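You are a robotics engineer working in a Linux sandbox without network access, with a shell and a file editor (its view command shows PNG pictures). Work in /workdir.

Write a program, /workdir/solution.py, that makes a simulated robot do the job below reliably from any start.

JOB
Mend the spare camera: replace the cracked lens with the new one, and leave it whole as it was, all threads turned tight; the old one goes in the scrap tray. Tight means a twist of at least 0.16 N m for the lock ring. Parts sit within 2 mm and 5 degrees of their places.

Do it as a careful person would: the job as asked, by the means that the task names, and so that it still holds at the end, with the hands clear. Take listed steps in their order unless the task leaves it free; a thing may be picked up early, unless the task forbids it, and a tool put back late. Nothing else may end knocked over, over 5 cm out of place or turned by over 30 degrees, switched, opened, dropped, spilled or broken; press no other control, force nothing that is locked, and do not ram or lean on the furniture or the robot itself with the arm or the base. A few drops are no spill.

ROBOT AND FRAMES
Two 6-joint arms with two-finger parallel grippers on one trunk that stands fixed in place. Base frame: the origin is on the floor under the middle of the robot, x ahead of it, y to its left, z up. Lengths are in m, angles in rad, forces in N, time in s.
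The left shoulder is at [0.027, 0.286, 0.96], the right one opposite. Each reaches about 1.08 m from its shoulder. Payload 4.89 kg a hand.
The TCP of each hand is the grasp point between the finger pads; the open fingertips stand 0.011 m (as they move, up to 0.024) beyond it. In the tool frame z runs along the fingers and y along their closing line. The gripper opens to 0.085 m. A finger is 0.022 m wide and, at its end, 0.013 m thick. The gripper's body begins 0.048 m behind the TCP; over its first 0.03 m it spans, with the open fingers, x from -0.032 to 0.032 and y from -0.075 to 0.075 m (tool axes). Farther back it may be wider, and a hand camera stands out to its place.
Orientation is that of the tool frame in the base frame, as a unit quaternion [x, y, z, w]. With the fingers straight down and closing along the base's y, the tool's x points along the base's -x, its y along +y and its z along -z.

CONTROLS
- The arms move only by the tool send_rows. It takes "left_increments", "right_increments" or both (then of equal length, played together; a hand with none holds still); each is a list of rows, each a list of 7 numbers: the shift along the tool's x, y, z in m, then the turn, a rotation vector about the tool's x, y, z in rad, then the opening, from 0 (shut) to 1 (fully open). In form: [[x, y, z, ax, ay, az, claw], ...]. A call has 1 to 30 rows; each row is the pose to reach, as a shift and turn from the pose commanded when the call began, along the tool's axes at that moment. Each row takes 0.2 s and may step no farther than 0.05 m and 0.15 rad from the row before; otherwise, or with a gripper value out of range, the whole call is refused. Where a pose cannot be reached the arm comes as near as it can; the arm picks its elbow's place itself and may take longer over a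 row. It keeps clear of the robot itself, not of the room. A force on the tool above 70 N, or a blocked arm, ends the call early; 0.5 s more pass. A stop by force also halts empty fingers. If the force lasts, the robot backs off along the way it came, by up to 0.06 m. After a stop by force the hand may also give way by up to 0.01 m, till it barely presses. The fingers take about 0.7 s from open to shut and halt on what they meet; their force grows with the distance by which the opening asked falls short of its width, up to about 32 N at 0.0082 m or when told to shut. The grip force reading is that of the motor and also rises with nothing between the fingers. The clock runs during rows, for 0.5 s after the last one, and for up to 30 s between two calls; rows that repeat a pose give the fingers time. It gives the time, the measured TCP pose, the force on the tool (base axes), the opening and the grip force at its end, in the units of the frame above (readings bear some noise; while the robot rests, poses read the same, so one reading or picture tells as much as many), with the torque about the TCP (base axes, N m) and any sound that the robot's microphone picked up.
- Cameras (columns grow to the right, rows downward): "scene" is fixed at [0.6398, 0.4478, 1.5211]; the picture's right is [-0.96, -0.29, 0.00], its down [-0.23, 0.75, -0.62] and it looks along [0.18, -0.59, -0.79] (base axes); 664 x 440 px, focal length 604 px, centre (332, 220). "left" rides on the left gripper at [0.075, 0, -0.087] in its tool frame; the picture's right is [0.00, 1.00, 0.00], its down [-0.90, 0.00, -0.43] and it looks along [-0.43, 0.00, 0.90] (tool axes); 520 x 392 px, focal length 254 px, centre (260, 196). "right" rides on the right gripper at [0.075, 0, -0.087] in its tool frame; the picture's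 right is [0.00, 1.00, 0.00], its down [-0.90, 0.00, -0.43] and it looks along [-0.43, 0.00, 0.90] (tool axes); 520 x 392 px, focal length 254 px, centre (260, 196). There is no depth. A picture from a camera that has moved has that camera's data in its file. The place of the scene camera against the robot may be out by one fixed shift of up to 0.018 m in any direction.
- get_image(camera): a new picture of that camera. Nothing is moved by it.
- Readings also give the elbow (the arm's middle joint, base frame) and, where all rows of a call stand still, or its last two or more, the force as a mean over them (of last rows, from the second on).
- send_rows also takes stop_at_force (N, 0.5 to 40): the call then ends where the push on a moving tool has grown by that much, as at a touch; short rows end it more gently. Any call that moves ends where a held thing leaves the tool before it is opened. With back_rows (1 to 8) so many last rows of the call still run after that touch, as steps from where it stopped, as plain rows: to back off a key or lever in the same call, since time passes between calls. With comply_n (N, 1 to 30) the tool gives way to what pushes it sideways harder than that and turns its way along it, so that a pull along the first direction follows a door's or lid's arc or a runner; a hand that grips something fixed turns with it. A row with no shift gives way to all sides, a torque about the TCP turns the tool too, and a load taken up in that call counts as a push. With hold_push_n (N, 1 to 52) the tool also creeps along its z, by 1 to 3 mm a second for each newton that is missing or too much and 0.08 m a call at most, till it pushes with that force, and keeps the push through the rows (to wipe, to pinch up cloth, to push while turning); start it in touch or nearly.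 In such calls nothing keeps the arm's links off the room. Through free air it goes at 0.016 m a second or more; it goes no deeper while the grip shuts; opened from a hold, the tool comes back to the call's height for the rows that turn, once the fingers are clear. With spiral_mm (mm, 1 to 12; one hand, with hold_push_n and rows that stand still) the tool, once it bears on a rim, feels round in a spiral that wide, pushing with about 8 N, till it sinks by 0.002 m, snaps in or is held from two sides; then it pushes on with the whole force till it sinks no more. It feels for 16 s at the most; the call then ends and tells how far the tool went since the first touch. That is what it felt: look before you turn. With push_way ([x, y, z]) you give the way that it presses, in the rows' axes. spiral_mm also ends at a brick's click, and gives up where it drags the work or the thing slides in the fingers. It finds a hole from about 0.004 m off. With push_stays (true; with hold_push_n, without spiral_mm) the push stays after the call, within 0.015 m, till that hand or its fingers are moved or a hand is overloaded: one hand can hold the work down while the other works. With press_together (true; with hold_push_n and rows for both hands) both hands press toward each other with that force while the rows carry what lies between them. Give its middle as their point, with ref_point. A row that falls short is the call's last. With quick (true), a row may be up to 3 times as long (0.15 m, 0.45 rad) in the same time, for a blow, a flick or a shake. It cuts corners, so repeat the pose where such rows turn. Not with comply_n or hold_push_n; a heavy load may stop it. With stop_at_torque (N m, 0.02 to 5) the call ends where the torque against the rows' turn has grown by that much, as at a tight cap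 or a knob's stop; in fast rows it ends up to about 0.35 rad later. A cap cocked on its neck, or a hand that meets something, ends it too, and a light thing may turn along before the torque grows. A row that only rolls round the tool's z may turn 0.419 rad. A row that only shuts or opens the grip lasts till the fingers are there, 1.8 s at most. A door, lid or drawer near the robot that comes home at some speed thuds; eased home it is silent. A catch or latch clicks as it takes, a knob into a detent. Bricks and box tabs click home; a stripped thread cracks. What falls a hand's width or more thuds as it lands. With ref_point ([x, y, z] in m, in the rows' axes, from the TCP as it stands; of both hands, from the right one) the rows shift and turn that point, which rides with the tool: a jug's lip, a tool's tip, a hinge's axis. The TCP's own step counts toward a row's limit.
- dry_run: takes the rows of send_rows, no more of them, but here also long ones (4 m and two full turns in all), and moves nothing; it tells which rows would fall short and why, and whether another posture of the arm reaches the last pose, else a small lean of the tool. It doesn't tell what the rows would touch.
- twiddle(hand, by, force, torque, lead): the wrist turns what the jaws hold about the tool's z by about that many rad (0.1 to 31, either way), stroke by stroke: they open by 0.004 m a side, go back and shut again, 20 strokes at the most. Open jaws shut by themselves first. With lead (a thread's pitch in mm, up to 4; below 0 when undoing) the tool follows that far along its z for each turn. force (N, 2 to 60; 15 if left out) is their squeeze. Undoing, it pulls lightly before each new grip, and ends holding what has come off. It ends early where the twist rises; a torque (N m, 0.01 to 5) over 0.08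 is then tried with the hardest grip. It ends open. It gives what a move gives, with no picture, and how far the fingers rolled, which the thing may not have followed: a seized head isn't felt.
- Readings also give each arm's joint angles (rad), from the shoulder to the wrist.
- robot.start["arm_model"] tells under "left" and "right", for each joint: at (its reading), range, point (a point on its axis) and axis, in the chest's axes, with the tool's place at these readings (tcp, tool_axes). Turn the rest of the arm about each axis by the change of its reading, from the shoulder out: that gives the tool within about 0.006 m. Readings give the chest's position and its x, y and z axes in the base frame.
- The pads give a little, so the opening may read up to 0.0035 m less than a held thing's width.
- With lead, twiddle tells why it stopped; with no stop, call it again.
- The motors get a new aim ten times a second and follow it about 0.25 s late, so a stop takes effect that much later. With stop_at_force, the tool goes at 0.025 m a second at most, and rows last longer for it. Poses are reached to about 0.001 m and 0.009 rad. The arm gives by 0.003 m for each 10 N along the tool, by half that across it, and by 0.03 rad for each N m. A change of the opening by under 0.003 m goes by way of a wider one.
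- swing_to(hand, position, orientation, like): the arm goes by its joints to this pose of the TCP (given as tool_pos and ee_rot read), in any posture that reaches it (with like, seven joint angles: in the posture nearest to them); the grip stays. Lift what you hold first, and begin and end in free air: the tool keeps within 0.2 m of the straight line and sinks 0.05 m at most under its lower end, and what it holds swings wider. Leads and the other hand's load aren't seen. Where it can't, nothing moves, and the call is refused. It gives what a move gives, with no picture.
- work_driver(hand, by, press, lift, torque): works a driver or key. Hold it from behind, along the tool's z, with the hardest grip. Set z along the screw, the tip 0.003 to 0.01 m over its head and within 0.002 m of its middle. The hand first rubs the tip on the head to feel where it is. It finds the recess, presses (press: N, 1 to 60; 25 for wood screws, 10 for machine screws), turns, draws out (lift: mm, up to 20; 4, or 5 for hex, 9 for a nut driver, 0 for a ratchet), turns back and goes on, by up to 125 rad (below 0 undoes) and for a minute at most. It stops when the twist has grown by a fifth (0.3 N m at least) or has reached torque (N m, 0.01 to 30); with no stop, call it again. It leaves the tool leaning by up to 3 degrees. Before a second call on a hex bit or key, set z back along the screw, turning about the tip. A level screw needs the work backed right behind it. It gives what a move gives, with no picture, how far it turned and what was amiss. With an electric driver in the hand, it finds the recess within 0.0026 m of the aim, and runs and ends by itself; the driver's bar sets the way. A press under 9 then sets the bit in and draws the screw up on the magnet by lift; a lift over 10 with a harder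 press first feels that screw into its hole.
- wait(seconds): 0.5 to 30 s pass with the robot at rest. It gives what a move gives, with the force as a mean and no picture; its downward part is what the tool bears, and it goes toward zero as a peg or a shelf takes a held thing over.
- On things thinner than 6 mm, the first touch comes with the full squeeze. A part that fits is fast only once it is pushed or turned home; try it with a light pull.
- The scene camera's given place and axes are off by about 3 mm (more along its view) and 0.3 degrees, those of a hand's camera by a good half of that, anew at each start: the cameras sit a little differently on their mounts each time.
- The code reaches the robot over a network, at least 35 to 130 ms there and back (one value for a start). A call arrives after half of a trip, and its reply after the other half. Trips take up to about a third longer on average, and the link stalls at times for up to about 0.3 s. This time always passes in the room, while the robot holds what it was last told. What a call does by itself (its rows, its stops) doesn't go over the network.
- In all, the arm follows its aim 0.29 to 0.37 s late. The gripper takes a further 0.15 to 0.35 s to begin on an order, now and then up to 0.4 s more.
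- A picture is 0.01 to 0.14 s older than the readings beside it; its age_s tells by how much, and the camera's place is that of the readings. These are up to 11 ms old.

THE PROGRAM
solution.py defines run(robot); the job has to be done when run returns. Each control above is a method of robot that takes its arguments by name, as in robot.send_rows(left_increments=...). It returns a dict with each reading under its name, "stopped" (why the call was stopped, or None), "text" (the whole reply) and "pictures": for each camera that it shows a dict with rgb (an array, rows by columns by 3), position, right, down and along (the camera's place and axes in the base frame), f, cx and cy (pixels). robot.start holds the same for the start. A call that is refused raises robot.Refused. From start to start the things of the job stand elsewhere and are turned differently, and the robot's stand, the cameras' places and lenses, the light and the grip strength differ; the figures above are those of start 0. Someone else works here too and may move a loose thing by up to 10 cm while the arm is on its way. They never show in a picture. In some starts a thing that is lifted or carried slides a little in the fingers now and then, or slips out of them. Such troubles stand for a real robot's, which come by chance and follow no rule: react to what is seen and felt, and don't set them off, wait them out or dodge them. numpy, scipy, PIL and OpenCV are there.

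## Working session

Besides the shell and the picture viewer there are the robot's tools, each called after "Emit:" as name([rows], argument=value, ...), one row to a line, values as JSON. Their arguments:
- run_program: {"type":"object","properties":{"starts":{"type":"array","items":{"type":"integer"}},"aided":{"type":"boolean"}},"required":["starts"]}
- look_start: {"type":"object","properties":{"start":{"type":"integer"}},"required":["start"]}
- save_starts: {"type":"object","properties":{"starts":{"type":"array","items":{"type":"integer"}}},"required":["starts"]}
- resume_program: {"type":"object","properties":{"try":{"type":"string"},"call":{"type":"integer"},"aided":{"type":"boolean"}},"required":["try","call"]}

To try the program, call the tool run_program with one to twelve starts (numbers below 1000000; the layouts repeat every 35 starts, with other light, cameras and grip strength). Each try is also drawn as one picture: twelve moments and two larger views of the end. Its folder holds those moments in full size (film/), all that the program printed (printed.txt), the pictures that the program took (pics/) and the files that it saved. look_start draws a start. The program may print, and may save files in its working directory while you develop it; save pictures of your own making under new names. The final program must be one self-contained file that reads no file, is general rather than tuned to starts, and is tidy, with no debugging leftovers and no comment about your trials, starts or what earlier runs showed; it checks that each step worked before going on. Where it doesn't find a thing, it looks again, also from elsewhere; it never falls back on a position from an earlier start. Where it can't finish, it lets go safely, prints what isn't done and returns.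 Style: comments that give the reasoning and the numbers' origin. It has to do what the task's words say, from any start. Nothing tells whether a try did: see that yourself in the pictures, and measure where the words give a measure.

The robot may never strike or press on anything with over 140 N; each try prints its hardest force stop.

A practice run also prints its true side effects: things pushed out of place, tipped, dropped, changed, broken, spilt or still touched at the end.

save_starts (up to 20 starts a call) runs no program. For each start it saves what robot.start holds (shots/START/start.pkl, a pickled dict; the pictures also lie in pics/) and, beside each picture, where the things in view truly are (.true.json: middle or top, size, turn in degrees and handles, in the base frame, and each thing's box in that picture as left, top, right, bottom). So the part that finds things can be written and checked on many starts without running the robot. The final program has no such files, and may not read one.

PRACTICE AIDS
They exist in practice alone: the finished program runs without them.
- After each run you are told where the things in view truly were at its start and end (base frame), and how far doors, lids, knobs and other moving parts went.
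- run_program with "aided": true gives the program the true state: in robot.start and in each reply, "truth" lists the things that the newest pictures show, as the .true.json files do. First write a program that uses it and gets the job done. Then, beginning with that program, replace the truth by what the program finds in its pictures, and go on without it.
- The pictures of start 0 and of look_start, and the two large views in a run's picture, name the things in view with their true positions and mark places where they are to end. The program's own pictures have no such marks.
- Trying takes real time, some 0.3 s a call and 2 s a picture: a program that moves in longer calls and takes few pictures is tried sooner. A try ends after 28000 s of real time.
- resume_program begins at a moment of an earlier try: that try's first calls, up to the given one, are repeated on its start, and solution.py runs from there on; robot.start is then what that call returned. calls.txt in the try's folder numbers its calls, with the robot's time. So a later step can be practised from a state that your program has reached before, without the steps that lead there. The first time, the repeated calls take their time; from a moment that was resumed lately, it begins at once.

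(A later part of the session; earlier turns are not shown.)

```bash
cd /workdir && sed -n 1,380p dev/p3_job.py
```

```text
# --------------------------------------------------------------------------
# The job
# --------------------------------------------------------------------------

TRAVEL = 0.110          # TCP over the desk: a held ring clears the hood by 13 mm
FINGER_REACH = 0.024    # the fingertips past the TCP, at most
FINGER_WIDTH = 0.022
FINGER_GAP = 0.009      # between an open finger and the part
LEAST_SPARE_REACH = 0.005
RING_LEAD = 0.16        # tilt that puts one side of the ring's lip 3 mm below its middle
TIGHT = 0.32            # N m, twice what the job asks, as the readings scatter by 0.03
GOOD_FIT = 0.4          # share of an outline on edges: 0.65 to 1 on the part, under 0.3 off it
# A quarter turn of the hand. At the first lean its camera is underneath and must clear the desk.
TIPPING_LEANS = (0.61, 0.61 - np.pi / 2)
ATTEMPTS = 10


def pad_point(*stances):
    """Where between the pads (tool frame) to hold a part's middle, so that the
    fingertips' lowest corner stays 3 mm off the desk at each (lean, height of
    the middle). Two leans must differ by a right angle."""
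    point = np.zeros(3)
    for lean, height in stances:
        up = tool_turn(0.0, lean).inv().apply(UP)
        corner = FINGER_REACH * up[2] - FINGER_WIDTH / 2 * abs(up[0])
        point += up * (corner + min(height, 0.015) - 0.003)
    return point


class Job:
    def __init__(self, robot):
        self.robot = robot
        self.arms = [Arm(robot, hand) for hand in ("right", "left")]
        self.arm = self.arms[0]     # the arm that works on the camera
        self.base = None            # the spare camera's axis, at desk height
        self.tray = None
        self.untouched = {RING, HOOD, OLD_LENS}     # still as they were on the camera
        self.places = {}            # part -> where its foot was last
        self.parking = {}           # part -> free stances (foot, yaw) on the desk
        self.bad_yaws = []          # at which the fingers have just failed to take a part
        self.first_views = []       # the survey before anything was moved

    @property
    def desk(self):
        return self.base[2]

    def over(self, point, height):
        return np.array([point[0], point[1], self.desk + height])

    # ---- getting about ----

    def rise(self, arm):
        if self.base is not None and arm.aim[2] < self.desk + TRAVEL - 0.002:
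            arm.go_to_height(self.desk + TRAVEL, step=0.01)

    def stand_by(self, arm):
        """Back in front of its own shoulder, out of the other arm's way."""
        if not arm.standing_by:
            self.rise(arm)
            arm.standing_by = arm.go(arm.shoulder + [0.42, -0.06 * arm.side, 0.10], 0.0, 0.0)

    def travel(self, arm, tcp, yaw, lean, rest=0):
        """Up, across and down, clear of the camera and of all that lies on the desk."""
        for other in self.arms:
            if other is not arm:
                self.stand_by(other)
        arm.standing_by = False
        self.rise(arm)
        level = self.desk + TRAVEL
        there = arm.go([*tcp[:2], max(tcp[2], level)], yaw, lean, step=CARRY if arm.held else FAST,
                       rest=rest if tcp[2] >= level else 0)
        if there and tcp[2] < level:
            there = arm.go(tcp, step=0.01, guard=2 * TOUCH, rest=rest)
        return there

    def look_at(self, arm, point, distance):
        self.rise(arm)
        if not arm.held:
            arm.opening = FULL_OPENING
        self.travel(arm, *arm.vantage(point, distance), rest=1)
        return arm.look()

    def scene(self):
        for arm in self.arms:
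            self.stand_by(arm)
        return View(self.robot.get_image(camera="scene")["pictures"]["scene"])

    def survey(self, arm, first=None):
        """Views of the desk, each taken only when asked for: a close one of
        `first`, then five round the camera, then the scene camera's."""
        if first is not None:
            yield self.look_at(arm, first, 0.25)
        inward = unit((arm.shoulder - self.base) * [1, 1, 0])
        sideways = np.cross(UP, inward)
        for shift in (0 * inward, 0.12 * inward, 0.18 * sideways, -0.18 * sideways, -0.10 * inward):
            yield self.look_at(arm, self.base + shift, 0.30)
        yield self.scene()

    # ---- finding the camera ----

    def far_views(self):
        """Sets of views that may show the spare camera: the first pictures, then
        new ones with the arms out of the way, then from the hands leaning out."""
        yield [View(picture) for picture in self.robot.start["pictures"].values()]
        yield [self.scene()] + [arm.look() for arm in self.arms]
        for yaw in (0.5, 0.0):
            for arm in self.arms:
                arm.standing_by = False
                arm.go(arm.shoulder + [0.55, -0.20 * arm.side, 0.12], -arm.side * yaw, 0.45, rest=1)
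            yield [arm.look() for arm in self.arms]

    def find_camera(self):
        for views in self.far_views():
            self.base = rough_base(views)
            if self.base is not None:
                self.choose_arm(views)
                if self.measure_camera(views):
                    return
        raise Unfinished("the spare camera was not found")

    def choose_arm(self, views):
        """The arm that reaches the camera best; if both do with ease, the one nearer the new lens."""
        lenses = [spot for view in views for spot in lens_spots(view, self.base, self.desk, 0.3)]

        def fitness(arm):
            spare = arm.spare_reach(self.over(self.base, TRAVEL))
            to_lens = arm.spare_reach(self.over(lenses[0], TRAVEL)) if lenses else spare
            return min(spare, 0.03) + 0.1 * to_lens

        self.arm = max(self.arms, key=fitness)

    def measure_camera(self, far_views):
        """Find the camera's axis to a few tenths of a millimetre; False if it is not there."""
        arm = self.arm
        for distance in (0.28, 0.20):
            view = self.look_at(arm, self.over(self.base, 0.06), distance)
            if sight_camera(view) is None:
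                return False
            self.base = rough_base([*far_views, view])
        hood = fit_standing(view, MOUNTED_HOOD, self.over(self.base, HOOD.seat), 0.02, 0.015)
        self.base = hood.foot - UP * HOOD.seat
        # One leaning view settles the height; the turned ones the axis.
        bearing = arm.bearing(self.base)
        slanted = self.over(self.base, 0.06) - tool_turn(bearing, 0.5).apply([0, 0, 0.075])
        arm.go(slanted, bearing, 0.5, rest=2)
        views = [view, arm.look()]
        for yaw in (1.8, 0.0, -1.8):
            arm.go(self.over(self.base, TRAVEL), yaw, 0.0, rest=2)
            views.append(arm.look())
        self.base, mount, quality = calibrate(views, self.base)
        print(f"  camera at {self.base.round(4)}, {arm.hand} arm, fit {quality:.2f}, mount {(mount * 1e3).round(1)}")  # DEV
        if quality < GOOD_FIT:
            return False
        arm.mount = mount
        return True

    # ---- finding the loose things ----

    def find_tray(self):
        """Returns the view that shows it."""
        for view in self.survey(self.arm, self.tray and self.tray.middle):
            tray = sight_tray(view, self.desk)
            if tray:
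                self.tray = tray
                return view
        raise Unfinished("the scrap tray was not found")

    def candidates(self, view, part):
        """Rough feet of what may be that part. One that has slipped may also
        stand on the camera's housing, on its seat, or on the rim above that."""
        spots = []
        for height, reach in ((0.0, 0.40), (BODY_TOP, 0.05), (part.seat, 0.015), (part.entry, 0.03)):
            if part.colour == "chrome":
                found = lens_spots(view, self.base, self.desk + height, reach)
            else:
                found = coloured_spots(view, part, self.desk + height)
            spots += [spot for spot in found
                      if (0.0 if height else 0.04) <= apart(spot, self.base) < 1.4 * reach]
        if part is NEW_LENS and OLD_LENS in self.places:
            spots = [spot for spot in spots if apart(spot, self.places[OLD_LENS]) > 0.015]
        return spots

    def fit_loose(self, view, part, foot, reach):
        """The part's pose near that foot, on whatever it stands on."""
        if self.tray and self.tray.contains(foot) and foot[2] < self.desk + TRAY_FLOOR:
            foot = self.over(foot, TRAY_FLOOR)
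        on_desk = foot[2] < self.desk + 0.002
        shape = MOUNTED_RING if part.colour == "blue" and apart(foot, self.base) < 0.012 else part
        return fit_standing(view, shape, foot, reach, 0.00005 if on_desk else 0.004)

    def upright_pose(self, view, part, foot, reach):
        """The part's pose from a close, slanted view, or None unless it stands there
        the right way up. Upturned, it has much the same outline, but not inside."""
        pose = self.fit_loose(view, part, foot, reach)
        if part.colour == "chrome":
            upright = shows_glass(view, pose)
        else:
            upright = pose.quality >= self.fit_loose(view, part.upturned(), foot, reach).quality
        return pose if upright and pose.quality > GOOD_FIT else None

    def locate(self, arm, part):
        """The pose of the standing part and the close view that shows it, or None twice."""
        for view in self.survey(arm, self.places.get(part)):
            for spot in self.candidates(view, part)[:4]:
                close = view
                off_middle = np.linalg.norm(view.project(spot) - [view.centre[0], VANTAGE_ROW])
                if np.linalg.norm(view.place - spot) > 0.27 or off_middle > 35:
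                    close = self.look_at(arm, spot, 0.25)
                poses = [self.fit_loose(close, part, other, 0.012)
                         for other in self.candidates(close, part) if apart(other, spot) < 0.04]
                print("  poses", part.name, [(pose.foot.round(4).tolist(), round(float(pose.quality), 2)) for pose in poses])  # DEV
                for pose in sorted(poses, key=lambda pose: -pose.quality):
                    if pose.quality > 0.55 and (part.colour != "chrome"
                                                or is_cracked(close, pose) == (part is OLD_LENS)):
                        self.places[part] = pose.foot
                        return pose, close
        return None, None

    def locate_fallen(self, part):
        """The point under the part however it lies, on the camera, in the tray or on the desk."""
        for view, earlier in zip(islice(self.survey(self.arm), 5), self.first_views):
            spots = []
            for pixel in fallen_pixels(view, earlier, part, self.desk + 0.02):
                for height, reach in ((NEW_LENS.entry, 0.018), (BODY_TOP, 0.035), (0.0, np.inf)):
                    spot = view.on_plane(pixel, self.desk + height + 0.02) - UP * 0.02
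                    if apart(spot, self.base) < reach:
                        spots.append(spot + UP * TRAY_FLOOR * self.tray.contains(spot))
                        break
            if part.colour == "chrome":
                others = [self.places[NEW_LENS if part is OLD_LENS else OLD_LENS],
                          *lens_spots(view, self.base, self.desk, 0.40)]
                spots = [spot for spot in spots if apart(np.array(others), spot).min() > 0.02]
            print("  fallen", part.name, np.round(spots, 4).tolist())  # DEV
            if spots:
                return min(spots, key=lambda spot: apart(spot, self.places[part]))
        raise Unfinished(f"the {part.name} was not found")

    def sits_on_camera(self, part, shape=None):
        """Whether the part is on its seat, as seen from above. Such a picture tells
        its height to 0.6 mm; a cocked lens or an unscrewed ring is 3 mm or more too high."""
        shape = shape or part
        seat = self.over(self.base, shape.seat)
        for yaw in (0.0, 1.5):      # glare may spoil the view from one side
            self.travel(self.arm, self.over(self.base, TRAVEL), yaw, 0.0, rest=2)
            pose = fit(self.arm.look(), shape, Pose(seat, UP), (0.0005, 0.0005, 0.004, 0.03, 0.03))
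            print("  on camera", part.name, ((pose.foot - seat) * 1e3).round(1), round(pose.tilt, 3), round(pose.quality, 2))  # DEV
            if (pose.quality > GOOD_FIT and apart(pose.foot, seat) < 0.003 and pose.tilt < 0.09
                    and -0.004 < pose.foot[2] - seat[2] < 0.002):
                self.places[part] = np.append(pose.foot[:2], seat[2])
                return True
        return False

    # ---- choosing how to hold ----

    def least_lean(self, arm, point, yaw=None):
        """The least lean that lets the arm travel over that point."""
        yaw = arm.bearing(point) if yaw is None else yaw
        for lean in np.arange(0, 0.8, 0.025):
            if arm.spare_reach(self.over(point, TRAVEL), yaw, lean) > LEAST_SPARE_REACH:
                return lean
        return np.inf

    def best_stance(self, arm, part, foot, desk_map):
        """The yaw and lean that leave the fingers most room and lean the least."""
        out = part.width / 2 + FINGER_GAP
        # A finger is 22 mm wide; its links, higher up, stand out by 30 mm more.
        prints = np.array([[x, side * (out + y), 0] for side in (-1, 1)
                           for x in (-0.011, 0.011) for y in (0.003, 0.013, 0.03)])
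        # The hand's body is 0.15 m across and must pass the camera's hood.
        body = [[0, y, 0] for y in (-0.075, -0.05, -0.025, 0.025, 0.05, 0.075)]
        stances = []
        for yaw in np.arange(-1.5, 1.51, 0.15):
            lean = self.least_lean(arm, foot, yaw)
            turn = Rotation.from_euler("z", yaw)
            cramp = np.clip(0.01 - desk_map.room_at(foot + turn.apply(prints)), 0, None).mean()
            passing = np.clip(0.05 - apart(foot + turn.apply(body), self.base), 0, None).max()
            cost = (3 * lean + 0.1 * abs(yaw) + 100 * cramp + 30 * passing
                    + sum(np.cos(yaw - other) ** 8 for other in self.bad_yaws))
            stances.append((cost, yaw, lean))
        cost, yaw, lean = min(stances)
        if not np.isfinite(cost):
            raise Unfinished(f"the {part.name} is out of reach")
        return yaw, lean

    def picking_stance(self, arm, part, foot, view):
        own_outline = np.vstack([foot + CIRCLE * part.outer[-1][0] + UP * height
                                 for height in (0, part.height)])
        return self.best_stance(arm, part, foot, DeskMap([view], self.over(foot, 0.0), 0.11, own_outline))

    def free_points(self, least_room, ample_room, least_distance):
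        """A map of the desk, and its bare points in easy reach: first those that
        have ample room and are near the camera."""
        desk_map = DeskMap(islice(self.survey(self.arm), 2), self.base, 0.30)
        points = desk_map.grid[::3, ::3].reshape(-1, 3)
        room, distance = desk_map.room_at(points), apart(points, self.base)
        order = np.argsort(distance + 4 * np.clip(ample_room - room, 0, None))
        return desk_map, (points[i] for i in order
                          if room[i] > least_room and distance[i] > least_distance
                          and self.arm.spare_reach(self.over(points[i], TRAVEL)) > 0.015)

    def plan_parking(self, part):
        """Choose up to three stances on bare desk, well away from other things."""
        desk_map, points = self.free_points(part.width / 2 + 0.012, 0.07, 0.09)
        stances = []
        for point in points:
            if all(apart(point, other) > 0.05 for other, _ in stances):
                stances.append((point, self.best_stance(self.arm, part, point, desk_map)[0]))
                if len(stances) == 3:
                    break
        if not stances:
            raise Unfinished(f"there is no free place on the desk for the {part.name}")
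        self.parking[part] = stances

    # ---- picking up ----

    def pick(self, arm, part, lean):
        """One try at taking the part from wherever it is, with at least that lean."""
        if part in self.untouched:
            self.untouched.remove(part)
            foot = self.places[part] = self.over(self.base, RING_HOME if part is RING else part.seat)
            view = None
        else:
            pose, view = self.locate(arm, part)
            if pose is None or len(self.bad_yaws) >= 3:
                self.recover(arm, part, pose.foot if pose else self.locate_fallen(part))
                return False
            foot = pose.foot
        if apart(foot, self.base) > 0.004 or foot[2] > self.desk + part.seat + 0.005:
            self.grasp_loose(arm, part, foot, view, lean)
        elif part is RING:
            self.unscrew_ring(foot[2] - self.desk)
        else:
            self.grasp_seated(arm, part, lean)
        if arm.held:
            self.lift(arm)
        return arm.held is not None

    def grasp_loose(self, arm, part, foot, view, least_lean):
        """Someone may move the part meanwhile, so look again from just above it
        and once more before the fingers shut."""
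        yaw, lean = self.picking_stance(arm, part, foot, view)
        lean = max(lean, least_lean)
        # A leaning fingertip reaches lower with its corner.
        grip = UP * (part.grip + 0.005 * lean)
        arm.opening = part.width + 2 * FINGER_GAP
        self.travel(arm, foot + UP * (part.height + FINGER_REACH + 0.008), yaw, lean, rest=1)
        pose = self.upright_pose(arm.look(), part, foot, 0.005)
        if pose:
            arm.go(pose.foot + grip, step=0.003, guard=TOUCH)
            if np.linalg.norm(arm.tcp - pose.foot - grip) < 0.005:
                pose = self.fit_loose(arm.look(), part, pose.foot, 0.004)
                if pose.quality > GOOD_FIT and apart(pose.foot, arm.tcp) < 0.004:
                    arm.grasp(part)
        if not arm.held:
            self.bad_yaws.append(yaw)
        elif foot[2] < self.desk + 0.002:
            self.parking[part] = [(self.over(foot, 0.0), yaw)] + self.parking.get(part, [])

    def grasp_seated(self, arm, part, lean):
        arm.opening = part.width + 2 * FINGER_GAP
        grip = self.over(self.base, part.seat + part.grip + 0.005 * lean)
        self.travel(arm, grip + UP * 0.012, arm.bearing(self.base) if lean else 0.0, lean)
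        if arm.go(grip, step=SLOW, guard=TOUCH):
            arm.grasp(part)

    def reach_round_ring(self, foot_height):
        arm = self.arm
        arm.opening = RING.width + 2 * 0.007
        grip = self.over(self.base, foot_height + RING.grip - 0.001)
        self.travel(arm, grip + UP * 0.010, 0.0, 0.0)
        return arm.go(grip, step=0.0015, guard=2 * TOUCH)

    def unscrew_ring(self, foot_height):
        """The thread is three turns long, and a call does about two and a half."""
        arm = self.arm
        if self.reach_round_ring(foot_height):
            for torque in (0.6, 0.6, 0.9):
                if "come off" in arm.twiddle(-31, torque)[1]:
```

```bash
cd /workdir && sed -n 380,720p dev/p3_job.py; cat dev/p9_log.py dev/t13.py dev/sum.sh
```

```text
                if "come off" in arm.twiddle(-31, torque)[1]:
                    arm.hold(RING, RING.width)
                    return

    def lift(self, arm):
        """Straight up. Off the camera it goes slowly, and the part should come freely."""
        self.bad_yaws.clear()
        if apart(arm.aim, self.base) > 0.05:
            self.rise(arm)
            return
        for _ in range(3):
            if arm.go_to_height(self.desk + TRAVEL, step=0.003, guard=12):
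                return
        raise Unfinished(f"the {arm.held.name} sticks on the camera")

    # ---- putting down ----

    def held_pose(self, arm):
        """Where the held part is now, since it may have slid in the fingers.
        The pads keep it centred between them and leave the other ways free."""
        part, view = HELD_LENS if arm.held.colour == "chrome" else arm.held, arm.look()
        closing = arm.turn.apply([0, 1, 0])
        frame = np.array([np.cross(closing, UP), closing, UP])
        guess = Pose(arm.tcp - UP * part.grip, UP)
        starts = guess, best_shift(view, part, guess, shifts_in_plane(frame[0], UP, 0.014))
        pose = max((fit(view, part, start, (0.004, 0.0005, 0.004, 0.01, 0.08), frame) for start in starts),
                   key=lambda pose: pose.quality)
        print("  held", arm.held.name, ((pose.foot - guess.foot) @ frame.T * 1e3).round(1), (pose.axis @ frame.T).round(3), round(pose.quality, 2))  # DEV
        return pose if pose.quality > GOOD_FIT else guess

    def put_down(self, arm, spot, yaw, gap=0.007):
        """Lower the held part till it stands at `spot`, and let go. False, with
        the part still held, if it meets something else or nothing."""
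        part = arm.held
        self.travel(arm, self.over(spot, TRAVEL), yaw, arm.lean, rest=1)
        goal = spot + arm.tcp - self.held_pose(arm).foot
        if (arm.go(goal + UP * 0.012, step=BRISK, guard=TOUCH)
                and arm.go(goal - UP * 0.012, step=SLOW, guard=TOUCH)):
            return False
        # An early touch may only mean that the part has slid down since the last look.
        if arm.tcp[2] > goal[2] + 0.005 and self.held_pose(arm).foot[2] > spot[2] + 0.009:
            return False
        self.places[part] = spot
        arm.release(gap)
        self.rise(arm)
        return True

    def set_aside(self, arm):
        part = arm.held
        if part not in self.parking:
            self.plan_parking(part)
        if not any(self.put_down(arm, spot, yaw) for spot, yaw in self.parking[part]):
            raise Unfinished(f"the {part.name} could not be set down")

    def tray_yaw(self, arm, lean):
        """The fingers open along the tray's length, as far as the reach allows."""
        yaws = [yaw for yaw in np.arange(-1.6, 1.61, 0.1)
                if self.least_lean(arm, self.tray.middle, yaw) <= lean + 0.01]
        return min(yaws, key=lambda yaw: abs(np.cos(yaw - self.tray.bearing)),
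                   default=arm.bearing(self.tray.middle))

    def put_in_tray(self, arm):
        return self.put_down(arm, self.tray.middle + UP * TRAY_FLOOR, self.tray_yaw(arm, arm.lean), gap=0.004)

    def ease_over_hood(self, arm, ring):
        """Work the held ring's lip over the hood's top; True if it went.

        The lip clears the hood by 0.4 mm, less than the arm's error, and a level
        ring only drags the loose hood about. So the ring leads with its near side,
        which dips past the hood's rim, and slides forward. That side gathers the
        hood into the middle of the hole, and the ring sinks as it is levelled.
        """
        level, way = arm.lean, heading(arm.yaw)
        lip = arm.turn.inv().apply(ring.foot + ring.axis * RING_LIP - arm.tcp)
        top = self.places[HOOD] + UP * HOOD.height

        def tcp_for(lip_place, lean):
            return lip_place - tool_turn(arm.yaw, lean).apply(lip)

        def lip_now():
            return arm.aim + arm.aim_turn.apply(lip)

        lean, start = level + RING_LEAD, top - 0.0015 * way
        arm.go(tcp_for(start + UP * 0.006, lean), lean=lean, step=0.003, guard=TOUCH)
        arm.go(tcp_for(start - UP * 0.0055, lean), lean=lean, step=0.001, guard=2)
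        for stroke in range(6):
            print("  lip", stroke, round((top[2] - lip_now()[2]) * 1e3, 1))  # DEV
            if lip_now()[2] < top[2] - 0.0045:
                return arm.go(tcp_for(lip_now(), level), lean=level, step=0.0007)
            # The hood gives way by up to 3 mm; then it pushes back.
            gathered = -way @ arm.read("ft_force") > 4
            if gathered or stroke >= 3:
                lean = max(level, lean - RING_LEAD / 2)
            arm.slide(tcp_for(lip_now() + (0.0 if gathered or stroke > 3 else 0.002) * way, lean), lean)
        arm.go(tcp_for(lip_now() + UP * 0.004, level), lean=level, step=SLOW)
        return False

    def seat(self, arm):
        """Lower the held part onto the camera and let go. False, with the part
        still held, if it will not go or needs a better grip."""
        part = arm.held
        yaw = arm.bearing(self.base) if arm.lean > 0.02 else 0.0
        self.travel(arm, self.over(self.base, TRAVEL), yaw, arm.lean, rest=1)
        pose = self.held_pose(arm)
        offset = pose.foot - arm.tcp
        covered = offset[2] + part.height + FINGER_REACH
        if pose.tilt > 0.08 or covered < 0.009 or np.linalg.norm(offset[:2]) > 0.007:
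            return False
        goal = self.over(self.base, part.seat) - offset
        if part is not RING:
            arm.go(goal + UP * (part.entry - part.seat + 0.005), step=BRISK, guard=TOUCH)
        elif self.ease_over_hood(arm, pose):
            arm.go([*goal[:2], arm.aim[2]], step=0.0007)
        else:
            return False
        for _ in range(2):
            arm.go_to_height(goal[2] - 0.004, step=0.0012, guard=TOUCH)
            print("  above seat", round((arm.tcp[2] - goal[2]) * 1e3, 1))  # DEV
            if arm.tcp[2] < goal[2] + 0.0015:
                break
            arm.feel_in()
        if arm.tcp[2] > goal[2] + 0.0015:
            # Either it is stuck, or it has slid in the fingers and is home.
            pose = self.held_pose(arm)
            if pose.tilt > 0.08 or pose.foot[2] > self.desk + part.seat + 0.004:
                return False
        self.places[part] = self.over(self.base, part.seat)
        arm.release()
        return True

    def carry(self, arm, part, deliver=None, lean=0.0):
        """One try at picking the part up and delivering it; if it cannot be delivered,
        or without `deliver`, it is stood on the desk. True if the hand put it down
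        as planned, but the caller still looks where it ended up."""
        try:
            if not self.pick(arm, part, lean):
                return False
            if deliver and deliver(arm):
                return True
            self.lift(arm)
            self.set_aside(arm)
            return deliver is None
        except Dropped:
            print(f"The {part.name} slipped out of the fingers.")
            self.places[part] = self.over(arm.tcp, 0.0)
            self.robot.wait(seconds=3)      # till it has stopped rolling
            return False

    # ---- a part that has fallen over ----

    def take_fallen(self, arm, part, middle, yaw, lean, held_at):
        """Grasp the part with its middle at `held_at` in the tool's frame, and lift it."""
        arm.opening = part.diagonal + 2 * FINGER_GAP
        tcp = middle - tool_turn(yaw, lean).apply(held_at)
        if self.travel(arm, tcp + UP * 0.035, yaw, lean) and not arm.go(tcp, step=0.003, guard=TOUCH):
            arm.go_to_height(arm.tcp[2] + 0.005, step=SLOW)     # the fingertips advance as they shut
        if np.linalg.norm(arm.tcp - tcp) < 0.015 and arm.grasp(part, any_way=True):
            self.lift(arm)
        else:
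            self.bad_yaws.append(yaw)
        return arm.held is not None

    def let_down(self, arm, spot, yaw, lean, held_at):
        """Lower the part over the spot till it or the fingertips touch, and let go."""
        tcp = spot - tool_turn(yaw, lean).apply(held_at)
        self.travel(arm, tcp + UP * 0.035, yaw, lean)
        arm.go_to_height(tcp[2], step=SLOW, guard=TOUCH)
        self.places[arm.held] = spot
        arm.release(0.005)
        self.rise(arm)

    def look_down_on(self, part, yaw):
        self.arm.opening = FULL_OPENING
        tcp = self.over(self.places[part], TRAVEL) + HAND_CAMERA[0] * heading(yaw)
        self.travel(self.arm, tcp, yaw, 0.0, rest=1)
        return resting_pose(self.arm.look(), part, self.places[part])

    def tip(self, part, yaw):
        """Give the part a quarter turn where it is: what was up comes to point along `yaw`."""
        middle, top = self.look_down_on(part, yaw)
        print('  resting', part.name, middle, top)  # DEV
        heights = (part.height / 2, part.width / 2)[::1 if top is None else -1]
        held_at = pad_point(*zip(TIPPING_LEANS, heights))
        if middle is not None and self.take_fallen(self.arm, part, middle + UP * heights[0],
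                                                   yaw, TIPPING_LEANS[0], held_at):
            self.let_down(self.arm, middle, yaw, TIPPING_LEANS[1], held_at)

    def stand_up(self, part, yaw):
        """Stand up a part that lies on open desk, in quarter turns toward `yaw`."""
        arm = self.arm
        middle, top = self.look_down_on(part, yaw)
        print('  resting', part.name, middle, top)  # DEV
        if top is not None:
            # First lay it with its top toward the hand that is going to tip it.
            along = np.arctan(top[1] / top[0])
            held_at = pad_point((0.0, part.width / 2))
            if not self.take_fallen(arm, part, middle + UP * part.width / 2, along, 0.0, held_at):
                return
            self.let_down(arm, self.places[part], -yaw * np.sign(top[0]), 0.0, held_at)
            self.tip(part, yaw)
        self.travel(arm, self.over(self.places[part], TRAVEL), yaw, 0.0, rest=1)
        if not self.upright_pose(arm.look(), part, self.places[part], 0.012):
            self.tip(part, yaw)
            self.tip(part, yaw)

    def recover(self, arm, part, spot):
        """Take a fallen part as it lies. The old lens goes to the tray like that;
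        the others go where the leaning hand has room to stand them up."""
        if part is OLD_LENS:
            goal, goal_lean = self.tray.middle, self.least_lean(arm, self.tray.middle)
            goal_yaw = self.tray_yaw(arm, goal_lean)
        else:
            tipping_yaw = -arm.side * np.pi / 2
            # The leaning hand is as low as the tray's rim for 0.06 and as the hood for 0.13.
            points = (point for point in self.free_points(0.06, 0.10, 0.14)[1]
                      if all(arm.spare_reach(self.over(point, TRAVEL), tipping_yaw, lean) > 0.03
                             for lean in TIPPING_LEANS))
            goal = next(points, None)
            if goal is None:
                raise Unfinished(f"there is no room to stand the {part.name} up")
        yaw, lean = self.picking_stance(arm, part, spot, self.look_at(arm, spot, 0.25))
        held_at = pad_point((lean, part.height / 2))
        if self.take_fallen(arm, part, spot + UP * part.height / 2, yaw, lean, held_at):
            if part is OLD_LENS:
                self.let_down(arm, goal, goal_yaw, goal_lean, held_at)
            else:
                self.let_down(arm, goal, yaw, lean, held_at)
                self.stand_up(part, tipping_yaw)

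    # ---- the steps ----

    def find_things(self):
        """Nothing is taken apart before all that the job needs has been seen."""
        self.find_camera()
        self.find_tray()
        if self.locate(self.arm, NEW_LENS)[0] is None:
            raise Unfinished("the new lens was not found")
        self.first_views = list(islice(self.survey(self.arm), 5))

    def take_off(self, part):
        for _ in range(ATTEMPTS):
            self.plan_parking(part)
            if self.carry(self.arm, part):
                if self.fit_loose(self.arm.look(), part, self.places[part], 0.006).quality > GOOD_FIT:
                    return
        raise Unfinished(f"the {part.name} could not be set aside")

    def scrap_old_lens(self):
        for _ in range(ATTEMPTS):
            view = self.find_tray()
            if OLD_LENS not in self.untouched and self.tray.holds_lens(view):
                return
            points = self.places.get(OLD_LENS, self.base), self.tray.middle
            leans = {arm: max(self.least_lean(arm, point) for point in points) for arm in self.arms}
            # The other arm takes over only if it saves a good deal of lean.
            arm = min(self.arms, key=lambda arm: leans[arm] + 0.2 * (arm is not self.arm))
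            if not np.isfinite(leans[arm]):
                raise Unfinished("the scrap tray is out of reach")
            self.carry(arm, OLD_LENS, self.put_in_tray, leans[arm])
        raise Unfinished("the cracked lens could not be put in the tray")

    def take_out_old_lens(self):
        """If the old lens gets lost on the way, the camera is put together all the same."""
        try:
            self.scrap_old_lens()
        except Unfinished:
            if any(arm.held for arm in self.arms) or self.sits_on_camera(OLD_LENS):
                raise

    def put_on(self, part):
        for _ in range(ATTEMPTS):
            if self.carry(self.arm, part, self.seat) and self.sits_on_camera(part):
                return
        raise Unfinished(f"the {part.name} does not go on")

    def put_ring_on(self):
        """A ring that snags or falls may take the loose hood off its seat."""
        for _ in range(ATTEMPTS):
            placed = self.carry(self.arm, RING, self.seat)
            if not self.sits_on_camera(HOOD):
                self.take_off(RING)
                self.put_on(HOOD)
            elif placed and self.sits_on_camera(RING, replace(MOUNTED_RING, seat=RING.seat)):
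                return
        raise Unfinished("the lock ring does not go on")

    def tighten_ring(self):
        """Tight is the twist reached with the ring all the way down. One that binds
        higher up, or turns on and on, is not on its thread: off, and on again."""
        for _ in range(3):
            rolled, reason = 0.0, ""
            if self.reach_round_ring(RING.seat):
                # The thread takes about 19 rad; 12 more allow for its start.
                while rolled < 30 and "torque asked for" not in reason:
                    turned, reason = self.arm.twiddle(31 - rolled, TIGHT)
                    rolled += max(turned, 3.0)
            if self.sits_on_camera(RING, MOUNTED_RING) and "torque asked for" in reason:
                return
            self.put_ring_on()
        raise Unfinished("the lock ring does not turn tight")

    def steps(self):
        return [("find the camera, the tray and the new lens", self.find_things),
                ("take off the lock ring", lambda: self.take_off(RING)),
                ("take off the hood", lambda: self.take_off(HOOD)),
                ("take out the cracked lens", self.take_out_old_lens),
                ("put in the new lens", lambda: self.put_on(NEW_LENS)),
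                ("put the hood back", lambda: self.put_on(HOOD)),
                ("put the lock ring back", self.put_ring_on),
                ("tighten the lock ring", self.tighten_ring),
                ("see that the cracked lens is in the tray", self.scrap_old_lens)]

    def leave(self):
        """Set down what is still held, and take the hands away."""
        for arm in self.arms:
            try:
                if arm.held:
                    self.lift(arm)
                    self.set_aside(arm)
            except Unfinished:
                arm.go_to_height(self.desk + FINGER_REACH, step=BRISK, guard=TOUCH)
                arm.release()
            except Dropped:
                print("A part slipped out of the fingers.")
            self.stand_by(arm)


def run(robot):
    job = Job(robot)
    steps = job.steps()
    try:
        while steps:
            steps[0][1]()
            print("Done:", steps.pop(0)[0])
    except (Unfinished, robot.Refused) as trouble:
        print(f"Stopped: {trouble}. Not done: " + "; ".join(name for name, _ in steps))
    job.leave()


import builtins as _b, traceback as _tb
_run = run
_logf = None
def print(*a):
    global _logf
    if _logf is None: _logf = open('log.txt', 'w')
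    line = ' '.join(str(x) for x in a)
    _logf.write(line + '\n'); _logf.flush()
    if not line.startswith(('#', '  ', 'Done', 'The camera')): _b.print(line[:400])
class _Log:
    def __init__(s, r):
        s.r=r; s.start=r.start; s.Refused=r.Refused; s.n=0; s.last=r.start; s.h='right'; s.prev={}
    def __getattr__(s, name):
        def call(**kw):
            rep=getattr(s.r,name)(**kw); s.n+=1
            if name=='get_image':
                out=[]
                for x in rep.get('truth') or []:
                    if 'centre' in x and x['name'] in ('new lens','cracked lens','lens hood','lock ring','scrap tray'):
                        k={'new lens':'N','cracked lens':'C','lens hood':'H','lock ring':'R','scrap tray':'T'}[x['name']]
                        v=(tuple(x['centre']),x['tilt'])
                        rel=np.array(x['centre'])-s.last[s.h+'_tool_pos']
                        if s.prev.get(k)!=v: out.append('%s%s t%s y%s'%(k,x['centre'],x['tilt'],x['yaw'])+(' rel%s'%np.round(rel*1e3,1).tolist() if np.linalg.norm(rel)<0.05 else ''))
                        s.prev[k]=v
                print('#%d pic %s'%(s.n,kw['camera'][0]),' '.join(out).replace(', ',','))
                return rep
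            if name=='dry_run': return rep
            h=s.h=kw.get('hand') or ('left' if 'left_increments' in kw else 'right' if 'right_increments' in kw else s.h)
            s.last=rep
            short={'stop_at_force':'sf','hold_push_n':'push','spiral_mm':'sp'}
            opt=' '.join('%s%s'%(short.get(k,k),v) for k,v in kw.items() if not k.endswith('increments') and k not in('hand','push_way','lead','force'))
            ex=[l for l in rep['text'].split('\n') if not l.startswith(('left_','right_','clock','chest','right joints','left joints'))]
            ex=' | '.join(ex).replace("the force on the tool changed by as much as was asked; the commanded pose now lies on the row's line, as far along as the tool got",'TOUCH')
            ex=ex.replace("it sank and bears again, or is held from two sides; the commanded pose is now the measured one",'SANK').replace('tool went since the first touch','went').replace('stopped in ','').replace(' (right hand)','').replace(' (left hand)','')
            print('#%d %s %s t%.0f %s F%.0f,%.0f,%.0f w%.1f %s %s'%(s.n,name[:2],h[0],rep['clock'],','.join('%.1f'%(v*1e3) for v in rep[h+'_tool_pos']),*rep[h+'_ft_force'],rep[h+'_width']*1e3,opt,ex))
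            return rep
        return call
def run(robot):
    _run(_Log(robot))

# injected drops: the fingers open in mid-move, mostly near the camera
_send = Arm.send
_st = {'n': 0, 'rng': None, 'job': None}
def _drop_send(self, poses, **o):
    job = _st['job']
    if self.held and self.opening == 0 and _st['n'] < 3 and len(poses) > 2 and 'hold_push_n' not in o:
        rng = _st['rng'] = _st['rng'] or np.random.default_rng(int(abs(job.base[0]) * 1e7))
        level = abs(poses[-1][2] - self.aim[2]) < 0.01 and apart(poses[-1][:3], self.aim) > 0.03
        if rng.random() < (0.35 if level else 0.04):
            _st['n'] += 1
            path = np.linspace(self.pose, poses[-1], 60)
            d = apart(path[:, :3], job.base); want = rng.uniform(0.008, 0.05)
            k = int(np.abs(d - want).argmin()) if level else rng.integers(5, 55)
            part, self.held = self.held, None
            n = max(1, int(np.ceil(k / 59 * len(poses))))
            _send(self, list(np.linspace(self.pose, path[k], n + 1)[1:]))
            self.opening = 0.085; _send(self, [self.pose] * 2)
            self.go_to_height(max(self.aim[2], job.desk + TRAVEL), step=0.01)
            self.opening = 0.0; _send(self, [self.pose] * 2)
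            self.robot.wait(seconds=3)
            t = [x for x in self.robot.r.get_image(camera='scene')['truth'] + self.robot.r.get_image(camera=self.hand)['truth'] if x['name'] == part.name]
            print('DROP', part.name, 'from', ((path[k][:3] - job.base) * 1e3).round().tolist(), 'to', (((np.array(t[0]['centre']) - job.base) * 1e3).round().tolist(), t[0]['tilt']) if t else None)
            raise Dropped
    return _send(self, poses, **o)
Arm.send = _drop_send
_init = Job.__init__
def _init2(self, robot):
    _init(self, robot); _st.update(job=self, n=0, rng=None)
Job.__init__ = _init2
_print0 = print
def print(*a):
    if 'slipped out' in str(a[0]): a = ('  ' + a[0],)
    _print0(*a)
# one line a try: calibration, counts of retries
for f in /workdir/runs/$1_start*/log.txt; do
 echo "$(basename $(dirname $f)) z$(grep -o 'camera at .*fit [0-9.]*' $f | sed 's/camera at \[ *//; s/ arm, fit//' | awk '{print $3,$4,$5,$6}' | tr -d '],') held$(grep -c '^  held' $f) poses$(grep -c '^  poses' $f) lips$(grep -c '^  lip' $f) sp$(grep -c 'sp3' $f) oncam:$(grep '^  on camera' $f | sed 's/.*\[//; s/\]//' | awk '{printf "%s/%s ",$3,$5}')"
done
```

```bash
cd /workdir && ls runs/024_start58 runs/024_start58/pics | head -120; grep -n "fallen\|DROP\|Done\|Stopped\|pic" runs/024_start58/log.txt | sed -n 1,140p | cut -c1-200; cat dev/cases.py dev/mont.py
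```

```text
runs/024_start58:
calls.txt
film
film.png
log.txt
pics
printed.txt
solution.py

runs/024_start58/pics:
000_left.json
000_left.png
000_right.json
000_right.png
000_scene.json
000_scene.png
004_right.json
004_right.png
006_right.json
006_right.png
008_right.json
008_right.png
011_right.json
011_right.png
013_right.json
013_right.png
016_right.json
016_right.png
018_right.json
018_right.png
021_right.json
021_right.png
023_right.json
023_right.png
025_right.json
025_right.png
028_right.json
028_right.png
030_right.json
030_right.png
033_right.json
033_right.png
035_right.json
035_right.png
037_right.json
037_right.png
040_right.json
040_right.png
054_right.json
054_right.png
060_right.json
060_right.png
062_right.json
062_right.png
064_right.json
064_right.png
074_right.json
074_right.png
079_right.json
079_right.png
082_right.json
082_right.png
093_scene.json
093_scene.png
094_right.json
094_right.png
097_right.json
097_right.png
099_right.json
099_right.png
101_right.json
101_right.png
104_right.json
104_right.png
106_right.json
106_right.png
108_right.json
108_right.png
110_right.json
110_right.png
112_right.json
112_right.png
114_right.json
114_right.png
117_right.json
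117_right.png
119_right.json
119_right.png
121_right.json
121_right.png
123_right.json
123_right.png
125_right.json
125_right.png
127_right.json
127_right.png
129_right.json
129_right.png
132_right.json
132_right.png
134_scene.json
134_scene.png
136_right.json
136_right.png
138_right.json
138_right.png
140_right.json
140_right.png
142_right.json
142_right.png
144_right.json
144_right.png
146_right.json
146_right.png
149_right.json
149_right.png
151_right.json
151_right.png
153_right.json
153_right.png
3:#3 pic r N[0.959,-0.222,0.764] t0 y37.0 H[0.88,-0.14,0.809] t0 y-90.0 R[0.88,-0.14,0.799] t0 y-90.0 C[0.88,-0.14,0.797] t0 y-90.0 T[0.91,0.03,0.761] t0 y-90.0
5:#5 pic r 
7:#7 pic r 
9:#9 pic r 
11:#11 pic r 
13:#13 pic r 
16:#15 pic r 
18:#17 pic r 
20:#19 pic r 
23:#21 pic r 
25:#23 pic r 
27:#25 pic r 
29:#27 pic r 
31:#29 pic r 
32:Done: find the camera, the tray and the new lens
34:#31 pic r 
36:#33 pic r 
46:#43 pic r R[0.88,-0.272,0.843] t0 y-90.0 rel[0.2,0.3,-16.5]
52:#48 pic r R[0.88,-0.272,0.757] t0 y-90.0
53:Done: take off the lock ring
55:#50 pic r 
57:#52 pic r 
65:#60 pic r H[0.795,-0.027,0.844] t0 y-91.0 rel[-0.2,-0.5,-15.8]
71:#65 pic r H[0.796,-0.026,0.764] t0 y-91.0
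72:Done: take off the hood
74:#67 pic r 
84:DROP cracked lens from [0.0, 0.0, 97.0] to ([-0.0, 0.0, 47.0], 0)
88:#79 pic r 
90:#81 pic r 
92:#83 pic r 
95:#85 pic r 
97:#87 pic r 
100:#89 pic r 
102:#91 pic r 
104:#93 pic r 
107:#95 pic r 
110:#97 pic r 
113:#99 pic r 
116:#101 pic r 
118:#103 pic r 
121:#105 pic r 
124:#107 pic r 
127:#109 pic r 
129:#111 pic r 
132:#113 pic s 
134:#115 pic r 
137:#117 pic r 
140:#119 pic r 
143:#121 pic r 
146:#123 pic r 
147:  fallen cracked lens []
149:#125 pic r 
150:  fallen cracked lens []
152:#127 pic r 
153:  fallen cracked lens []
155:#129 pic r 
156:  fallen cracked lens [[0.8807, -0.106, 0.7807]]
158:#131 pic r 
166:#139 pic r 
168:#141 pic r 
170:#143 pic r 
183:DROP cracked lens from [4.0, 23.0, 110.0] to ([51.0, 113.0, 14.0], 90)
187:#156 pic r C[0.931,-0.027,0.764] t90 y81.0 T[0.912,0.039,0.761] t0 y-87.0
189:#158 pic r 
191:#160 pic r 
194:#162 pic r 
196:#164 pic r 
199:#166 pic r 
201:#168 pic r 
203:#170 pic r 
206:#172 pic r 
208:#174 pic r 
210:#176 pic r 
213:#178 pic s 
215:#180 pic r 
218:#182 pic r 
219:  fallen cracked lens [[0.9324, -0.0292, 0.7497]]
221:#184 pic r 
233:DROP cracked lens from [33.0, 178.0, 91.0] to ([106.0, 157.0, 14.0], 91)
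237:#198 pic r C[0.986,0.017,0.764] t91 y-106.0 T[0.878,0.087,0.761] t0 y-85.0
239:#200 pic r 
241:#202 pic r 
243:#204 pic r 
246:#206 pic r 
248:#208 pic r 
250:#210 pic r 
253:#212 pic r 
255:#214 pic r 
258:#216 pic r 
260:#218 pic r 
263:#220 pic s 
265:#222 pic r 
268:#224 pic r 
269:  fallen cracked lens []
271:#226 pic r 
272:  fallen cracked lens []
274:#228 pic r 
275:  fallen cracked lens []
277:#230 pic r 
278:  fallen cracked lens [[0.881, -0.1062, 0.7807]]
280:#232 pic r 
288:#240 pic r 
290:#242 pic r 
292:#244 pic r 
294:#246 pic r 
297:#248 pic r 
299:#250 pic r 
301:#252 pic r 
304:#254 pic r 
306:#256 pic r 
309:#258 pic r 
311:#260 pic r 
314:#262 pic s 
316:#264 pic r 
319:#266 pic r 
320:  fallen cracked lens []
322:#268 pic r 
323:  fallen cracked lens []
325:#270 pic r 
326:  fallen cracked lens []
328:#272 pic r 
329:  fallen cracked lens [[0.8807, -0.1055, 0.7807]]
331:#274 pic r 
339:#282 pic r 
341:#284 pic r 
343:#286 pic r 
345:#288 pic r 
348:#290 pic r 
350:#292 pic r 
352:#294 pic r 
355:#296 pic r 
357:#298 pic r 
360:#300 pic r 
362:#302 pic r 
365:#304 pic s 
367:#306 pic r 
370:#308 pic r 
371:  fallen cracked lens []
373:#310 pic r 
374:  fallen cracked lens []
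import re, glob, sys, json, numpy as np, dataclasses
from PIL import Image
exec(open('dev/p1_vision.py').read())
def load(png):
    d = json.load(open(png[:-4] + '.json')); d['rgb'] = np.array(Image.open(png).convert('RGB')); return d
def cases(pattern):
    """yield (dir, png, mount, truth dict key->(centre,tilt), held?)"""
    for f in sorted(glob.glob(pattern + '/log.txt')):
        L = open(f).read().split('\n'); d = f[:-8]
        m = [l for l in L if 'camera at' in l]
        if not m: continue
        m = m[0]
        mount = np.array([float(x) for x in re.search(r'mount \[(.*)\]', m).group(1).split()]) / 1e3
        hand = 'r' if 'right arm' in m else 'l'
        pngs = [p for p in sorted(glob.glob(d + '/pics/*.png')) if '/000_' not in p]
        st = {}; n = 0
        for i, l in enumerate(L):
            if ' pic ' in l:
                for k, c, t in re.findall(r'([NCHRT])\[([^\]]*)\] t(\d+)', l):
                    st[k] = (np.array(eval('[' + c + ']')), int(t))
                if n < len(pngs) and l.split()[2] == hand:
                    yield d, pngs[n], mount, dict(st), L[i+1]
                n += 1
import sys
from PIL import Image, ImageDraw
out=sys.argv[1]; scale=float(sys.argv[2]); cols=int(sys.argv[3]); box=sys.argv[4]
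fs=sys.argv[5:]
ims=[]
for f in fs:
    im=Image.open(f).convert('RGB')
    if box!='-': im=im.crop(tuple(map(int,box.split(','))))
    im=im.resize((int(im.width*scale),int(im.height*scale)),Image.BICUBIC)
    ImageDraw.Draw(im).text((3,3),'/'.join(f.split('/')[-3::2]),fill=(255,255,0))
    ims.append(im)
w=max(i.width for i in ims);h=max(i.height for i in ims)
W=Image.new('RGB',(w*cols,h*((len(ims)+cols-1)//cols)))
for i,im in enumerate(ims): W.paste(im,(w*(i%cols),h*(i//cols)))
W.save(out)
```

```bash
cd /workdir && sed -n 74,240p runs/024_start58/log.txt | cut -c1-220
```

```text
#67 pic r 
#68 se r t211 880.4,-140.0,859.6 F1,-1,0 w46.0  
#69 se r t212 880.4,-140.4,834.2 F-0,-0,0 w46.0 sf6.0 
#70 se r t215 880.8,-139.8,822.0 F-0,0,0 w46.0 sf3.0 
#71 se r t216 879.8,-140.1,822.1 F1,0,-1 w27.7  
#72 se r t219 879.8,-140.2,846.8 F-0,1,0 w27.7  
#73 se r t221 879.9,-140.2,846.8 F-0,-1,-0 w85.3  
#74 se r t222 879.7,-140.2,859.5 F-0,-0,-0 w85.3  
#75 se r t224 879.7,-140.2,859.5 F-0,1,0 w0.1  
#76 wa r t228 879.7,-140.2,859.5 F0,-1,-0 w0.1 seconds3 
DROP cracked lens from [0.0, 0.0, 97.0] to ([-0.0, 0.0, 47.0], 0)
  The cracked lens slipped out of the fingers.
#77 wa r t231 879.7,-140.3,859.5 F-0,-0,-1 w0.1 seconds3 
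#78 se r t233 895.8,25.2,912.0 F-0,0,-1 w85.2  
#79 pic r 
#80 se r t235 904.2,-135.9,911.0 F-0,-0,-0 w85.2  
#81 pic r 
#82 se r t238 967.1,-219.2,912.1 F0,0,1 w85.2  
#83 pic r 
  poses cracked lens [([0.9583, -0.2216, 0.7497], 0.98)]
#84 se r t240 894.1,-137.6,958.4 F1,-0,-0 w85.2  
#85 pic r 
#86 se r t242 967.3,-218.8,911.3 F0,0,1 w85.2  
#87 pic r 
  poses cracked lens [([0.9586, -0.2217, 0.7497], 0.94)]
#88 se r t245 789.8,-179.4,957.0 F-0,0,-1 w85.2  
#89 pic r 
#90 se r t248 940.8,-309.7,959.1 F-1,-1,1 w85.2  
#91 pic r 
#92 se r t250 965.2,-220.4,911.7 F-0,-0,0 w85.2  
#93 pic r 
  poses cracked lens [([0.9581, -0.2218, 0.7497], 0.97)]
#94 se r t252 902.5,-136.1,942.4 F1,-0,-0 w85.2  
#95 pic r 
  poses cracked lens []
#96 se r t253 902.4,-137.8,943.8 F0,0,1 w85.2  
#97 pic r 
  poses cracked lens []
#98 se r t255 902.0,-145.5,955.8 F-0,0,0 w85.2  
#99 pic r 
  poses cracked lens []
#100 se r t258 824.2,32.0,960.7 F1,-0,-0 w85.2  
#101 pic r 
#102 se r t260 905.5,-136.7,941.9 F1,-0,1 w85.2  
#103 pic r 
  poses cracked lens []
#104 se r t262 904.5,-135.7,943.1 F1,0,1 w85.2  
#105 pic r 
  poses cracked lens []
#106 se r t264 897.8,-127.7,955.5 F-0,-1,0 w85.2  
#107 pic r 
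  poses cracked lens []
#108 se r t266 946.1,-114.0,958.0 F0,-0,0 w85.2  
#109 pic r 
#110 se r t268 959.4,-221.3,910.9 F0,0,0 w85.2  
#111 pic r 
  poses cracked lens [([0.9584, -0.2219, 0.7497], 0.98)]
#112 se r t273 480.7,-361.0,1059.3 F-1,0,-0 w85.2  
#113 pic s 
#114 se r t277 962.9,-228.3,911.9 F0,0,0 w85.2  
#115 pic r 
  poses cracked lens [([0.9586, -0.2217, 0.7497], 0.95)]
#116 se r t279 906.0,-141.6,941.5 F1,-0,1 w85.2  
#117 pic r 
  poses cracked lens []
#118 se r t281 907.0,-141.2,942.8 F1,0,0 w85.2  
#119 pic r 
  poses cracked lens []
#120 se r t283 905.0,-142.2,956.1 F-0,-0,-0 w85.2  
#121 pic r 
  poses cracked lens []
#122 se r t285 893.2,-137.8,958.6 F-0,0,-0 w85.2  
#123 pic r 
  fallen cracked lens []
#124 se r t287 790.0,-179.7,957.5 F-0,1,0 w85.2  
#125 pic r 
  fallen cracked lens []
#126 se r t290 941.7,-310.6,960.3 F-0,-0,1 w85.2  
#127 pic r 
  fallen cracked lens []
#128 se r t293 824.4,31.2,959.2 F-0,0,-0 w85.2  
#129 pic r 
  fallen cracked lens [[0.8807, -0.106, 0.7807]]
#130 se r t296 896.3,-102.2,941.9 F-0,1,0 w85.2  
#131 pic r 
#132 se r t298 880.5,-107.0,859.1 F0,0,-1 w58.3  
#133 se r t300 880.6,-106.9,842.6 F-0,-0,-0 w58.1 sf6.0 
#134 se r t303 879.7,-106.2,807.8 F0,0,0 w58.1 sf3.0 
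#135 se r t305 879.7,-106.2,807.9 F0,0,0 w0.1  
#136 se r t307 879.7,-106.2,807.9 F-0,0,0 w58.1  
#137 se r t309 880.0,-106.3,859.6 F1,0,0 w58.1  
#138 se r t312 896.8,26.1,912.5 F1,0,-0 w85.4  
#139 pic r 
#140 se r t314 903.1,-136.7,909.9 F-0,0,-0 w85.4  
#141 pic r 
#142 se r t316 966.5,-219.8,911.8 F0,0,-1 w85.4  
#143 pic r 
  poses cracked lens [([0.9583, -0.2216, 0.7497], 0.92)]
  poses cracked lens [([0.8799, -0.1409, 0.7833], 0.9), ([0.8798, -0.1409, 0.7834], 0.9)]
#144 se r t319 879.7,-141.0,860.3 F0,1,-1 w46.1  
#145 se r t321 880.7,-140.6,834.3 F-1,1,-0 w46.1 sf6.0 
#146 se r t323 879.8,-140.5,822.4 F0,-0,1 w46.1 sf3.0 
#147 se r t325 879.9,-140.5,822.4 F0,-1,1 w27.6  
#148 se r t328 879.8,-140.7,859.7 F-0,0,0 w27.6 sf12 
#149 se r t329 884.1,-116.6,859.3 F1,0,-0 w27.6  
#150 se r t331 883.9,-116.4,859.2 F1,0,0 w85.5  
#151 se r t332 883.9,-116.4,859.2 F0,-0,1 w85.5  
#152 se r t334 883.9,-116.4,859.2 F0,-0,1 w0.0  
#153 wa r t337 883.9,-116.4,859.2 F0,-0,0 w0.0 seconds3 
DROP cracked lens from [4.0, 23.0, 110.0] to ([51.0, 113.0, 14.0], 90)
  The cracked lens slipped out of the fingers.
#154 wa r t341 883.9,-116.4,859.2 F0,0,-0 w0.0 seconds3 
#155 se r t343 896.5,25.9,910.7 F1,0,0 w84.7  
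#156 pic r C[0.931,-0.027,0.764] t90 y81.0 T[0.912,0.039,0.761] t0 y-87.0
#157 se r t345 907.1,-111.9,910.0 F0,1,1 w84.7  
#158 pic r 
#159 se r t347 966.4,-219.3,912.0 F0,-1,1 w84.7  
#160 pic r 
  poses cracked lens [([0.9585, -0.2219, 0.7497], 0.96)]
#161 se r t350 893.1,-136.6,958.7 F-1,-1,-0 w84.7  
#162 pic r 
#163 se r t352 966.5,-219.1,911.3 F1,-1,-0 w84.7  
#164 pic r 
  poses cracked lens [([0.9583, -0.2215, 0.7497], 0.91)]
#165 se r t354 790.4,-179.4,956.7 F-0,0,0 w84.7  
#166 pic r 
#167 se r t357 940.8,-310.3,957.8 F0,-0,0 w84.7  
#168 pic r 
#169 se r t359 965.6,-220.8,910.5 F0,-1,-0 w84.7  
#170 pic r 
  poses cracked lens [([0.9586, -0.2218, 0.7497], 0.93)]
#171 se r t362 824.7,31.4,959.9 F0,-0,0 w84.7  
#172 pic r 
#173 se r t365 946.4,-114.3,956.8 F0,-1,0 w84.7  
#174 pic r 
#175 se r t368 959.8,-221.7,911.6 F0,0,-1 w84.7  
#176 pic r 
  poses cracked lens [([0.9583, -0.2218, 0.7497], 0.97)]
#177 se r t372 480.0,-360.9,1059.1 F-1,-0,-0 w84.7  
#178 pic s 
#179 se r t376 962.2,-228.2,912.2 F-1,1,1 w84.7  
#180 pic r 
  poses cracked lens [([0.9584, -0.222, 0.7497], 0.97)]
#181 se r t378 893.2,-137.8,958.8 F0,-0,0 w84.7  
#182 pic r 
  fallen cracked lens [[0.9324, -0.0292, 0.7497]]
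#183 se r t381 925.0,-31.0,911.6 F0,0,0 w84.7  
#184 pic r 
#185 se r t382 932.8,-28.8,860.2 F-0,0,1 w57.9  
#186 se r t384 931.8,-29.6,812.5 F0,0,0 w57.9 sf6.0 
#187 se r t388 932.2,-29.8,778.5 F-0,-1,0 w57.9 sf3.0 
#188 se r t394 932.2,-29.5,779.3 F0,0,2 w30.3  
#189 se r t396 932.0,-29.2,860.1 F0,-0,-1 w30.3  
#190 se r t398 911.8,37.6,860.1 F-1,1,-1 w30.3  
#191 se r t399 912.1,37.3,839.9 F0,-0,-0 w30.3  
#192 se r t401 912.1,37.5,840.3 F-0,0,0 w85.5  
#193 se r t402 912.1,37.4,859.2 F0,-0,-0 w85.5  
#194 se r t404 912.1,37.4,859.4 F0,1,-1 w0.0  
#195 wa r t408 912.1,37.4,859.4 F1,-0,-0 w0.0 seconds3 
DROP cracked lens from [33.0, 178.0, 91.0] to ([106.0, 157.0, 14.0], 91)
  The cracked lens slipped out of the fingers.
#196 wa r t411 912.1,37.4,859.3 F1,-1,-1 w0.0 seconds3 
#197 se r t413 897.4,32.5,910.9 F0,0,-0 w85.2  
#198 pic r C[0.986,0.017,0.764] t91 y-106.0 T[0.878,0.087,0.761] t0 y-85.0
#199 se r t414 896.1,32.3,911.1 F0,0,1 w85.2  
#200 pic r 
#201 se r t416 893.8,-138.3,959.5 F-0,-0,0 w85.2  
```

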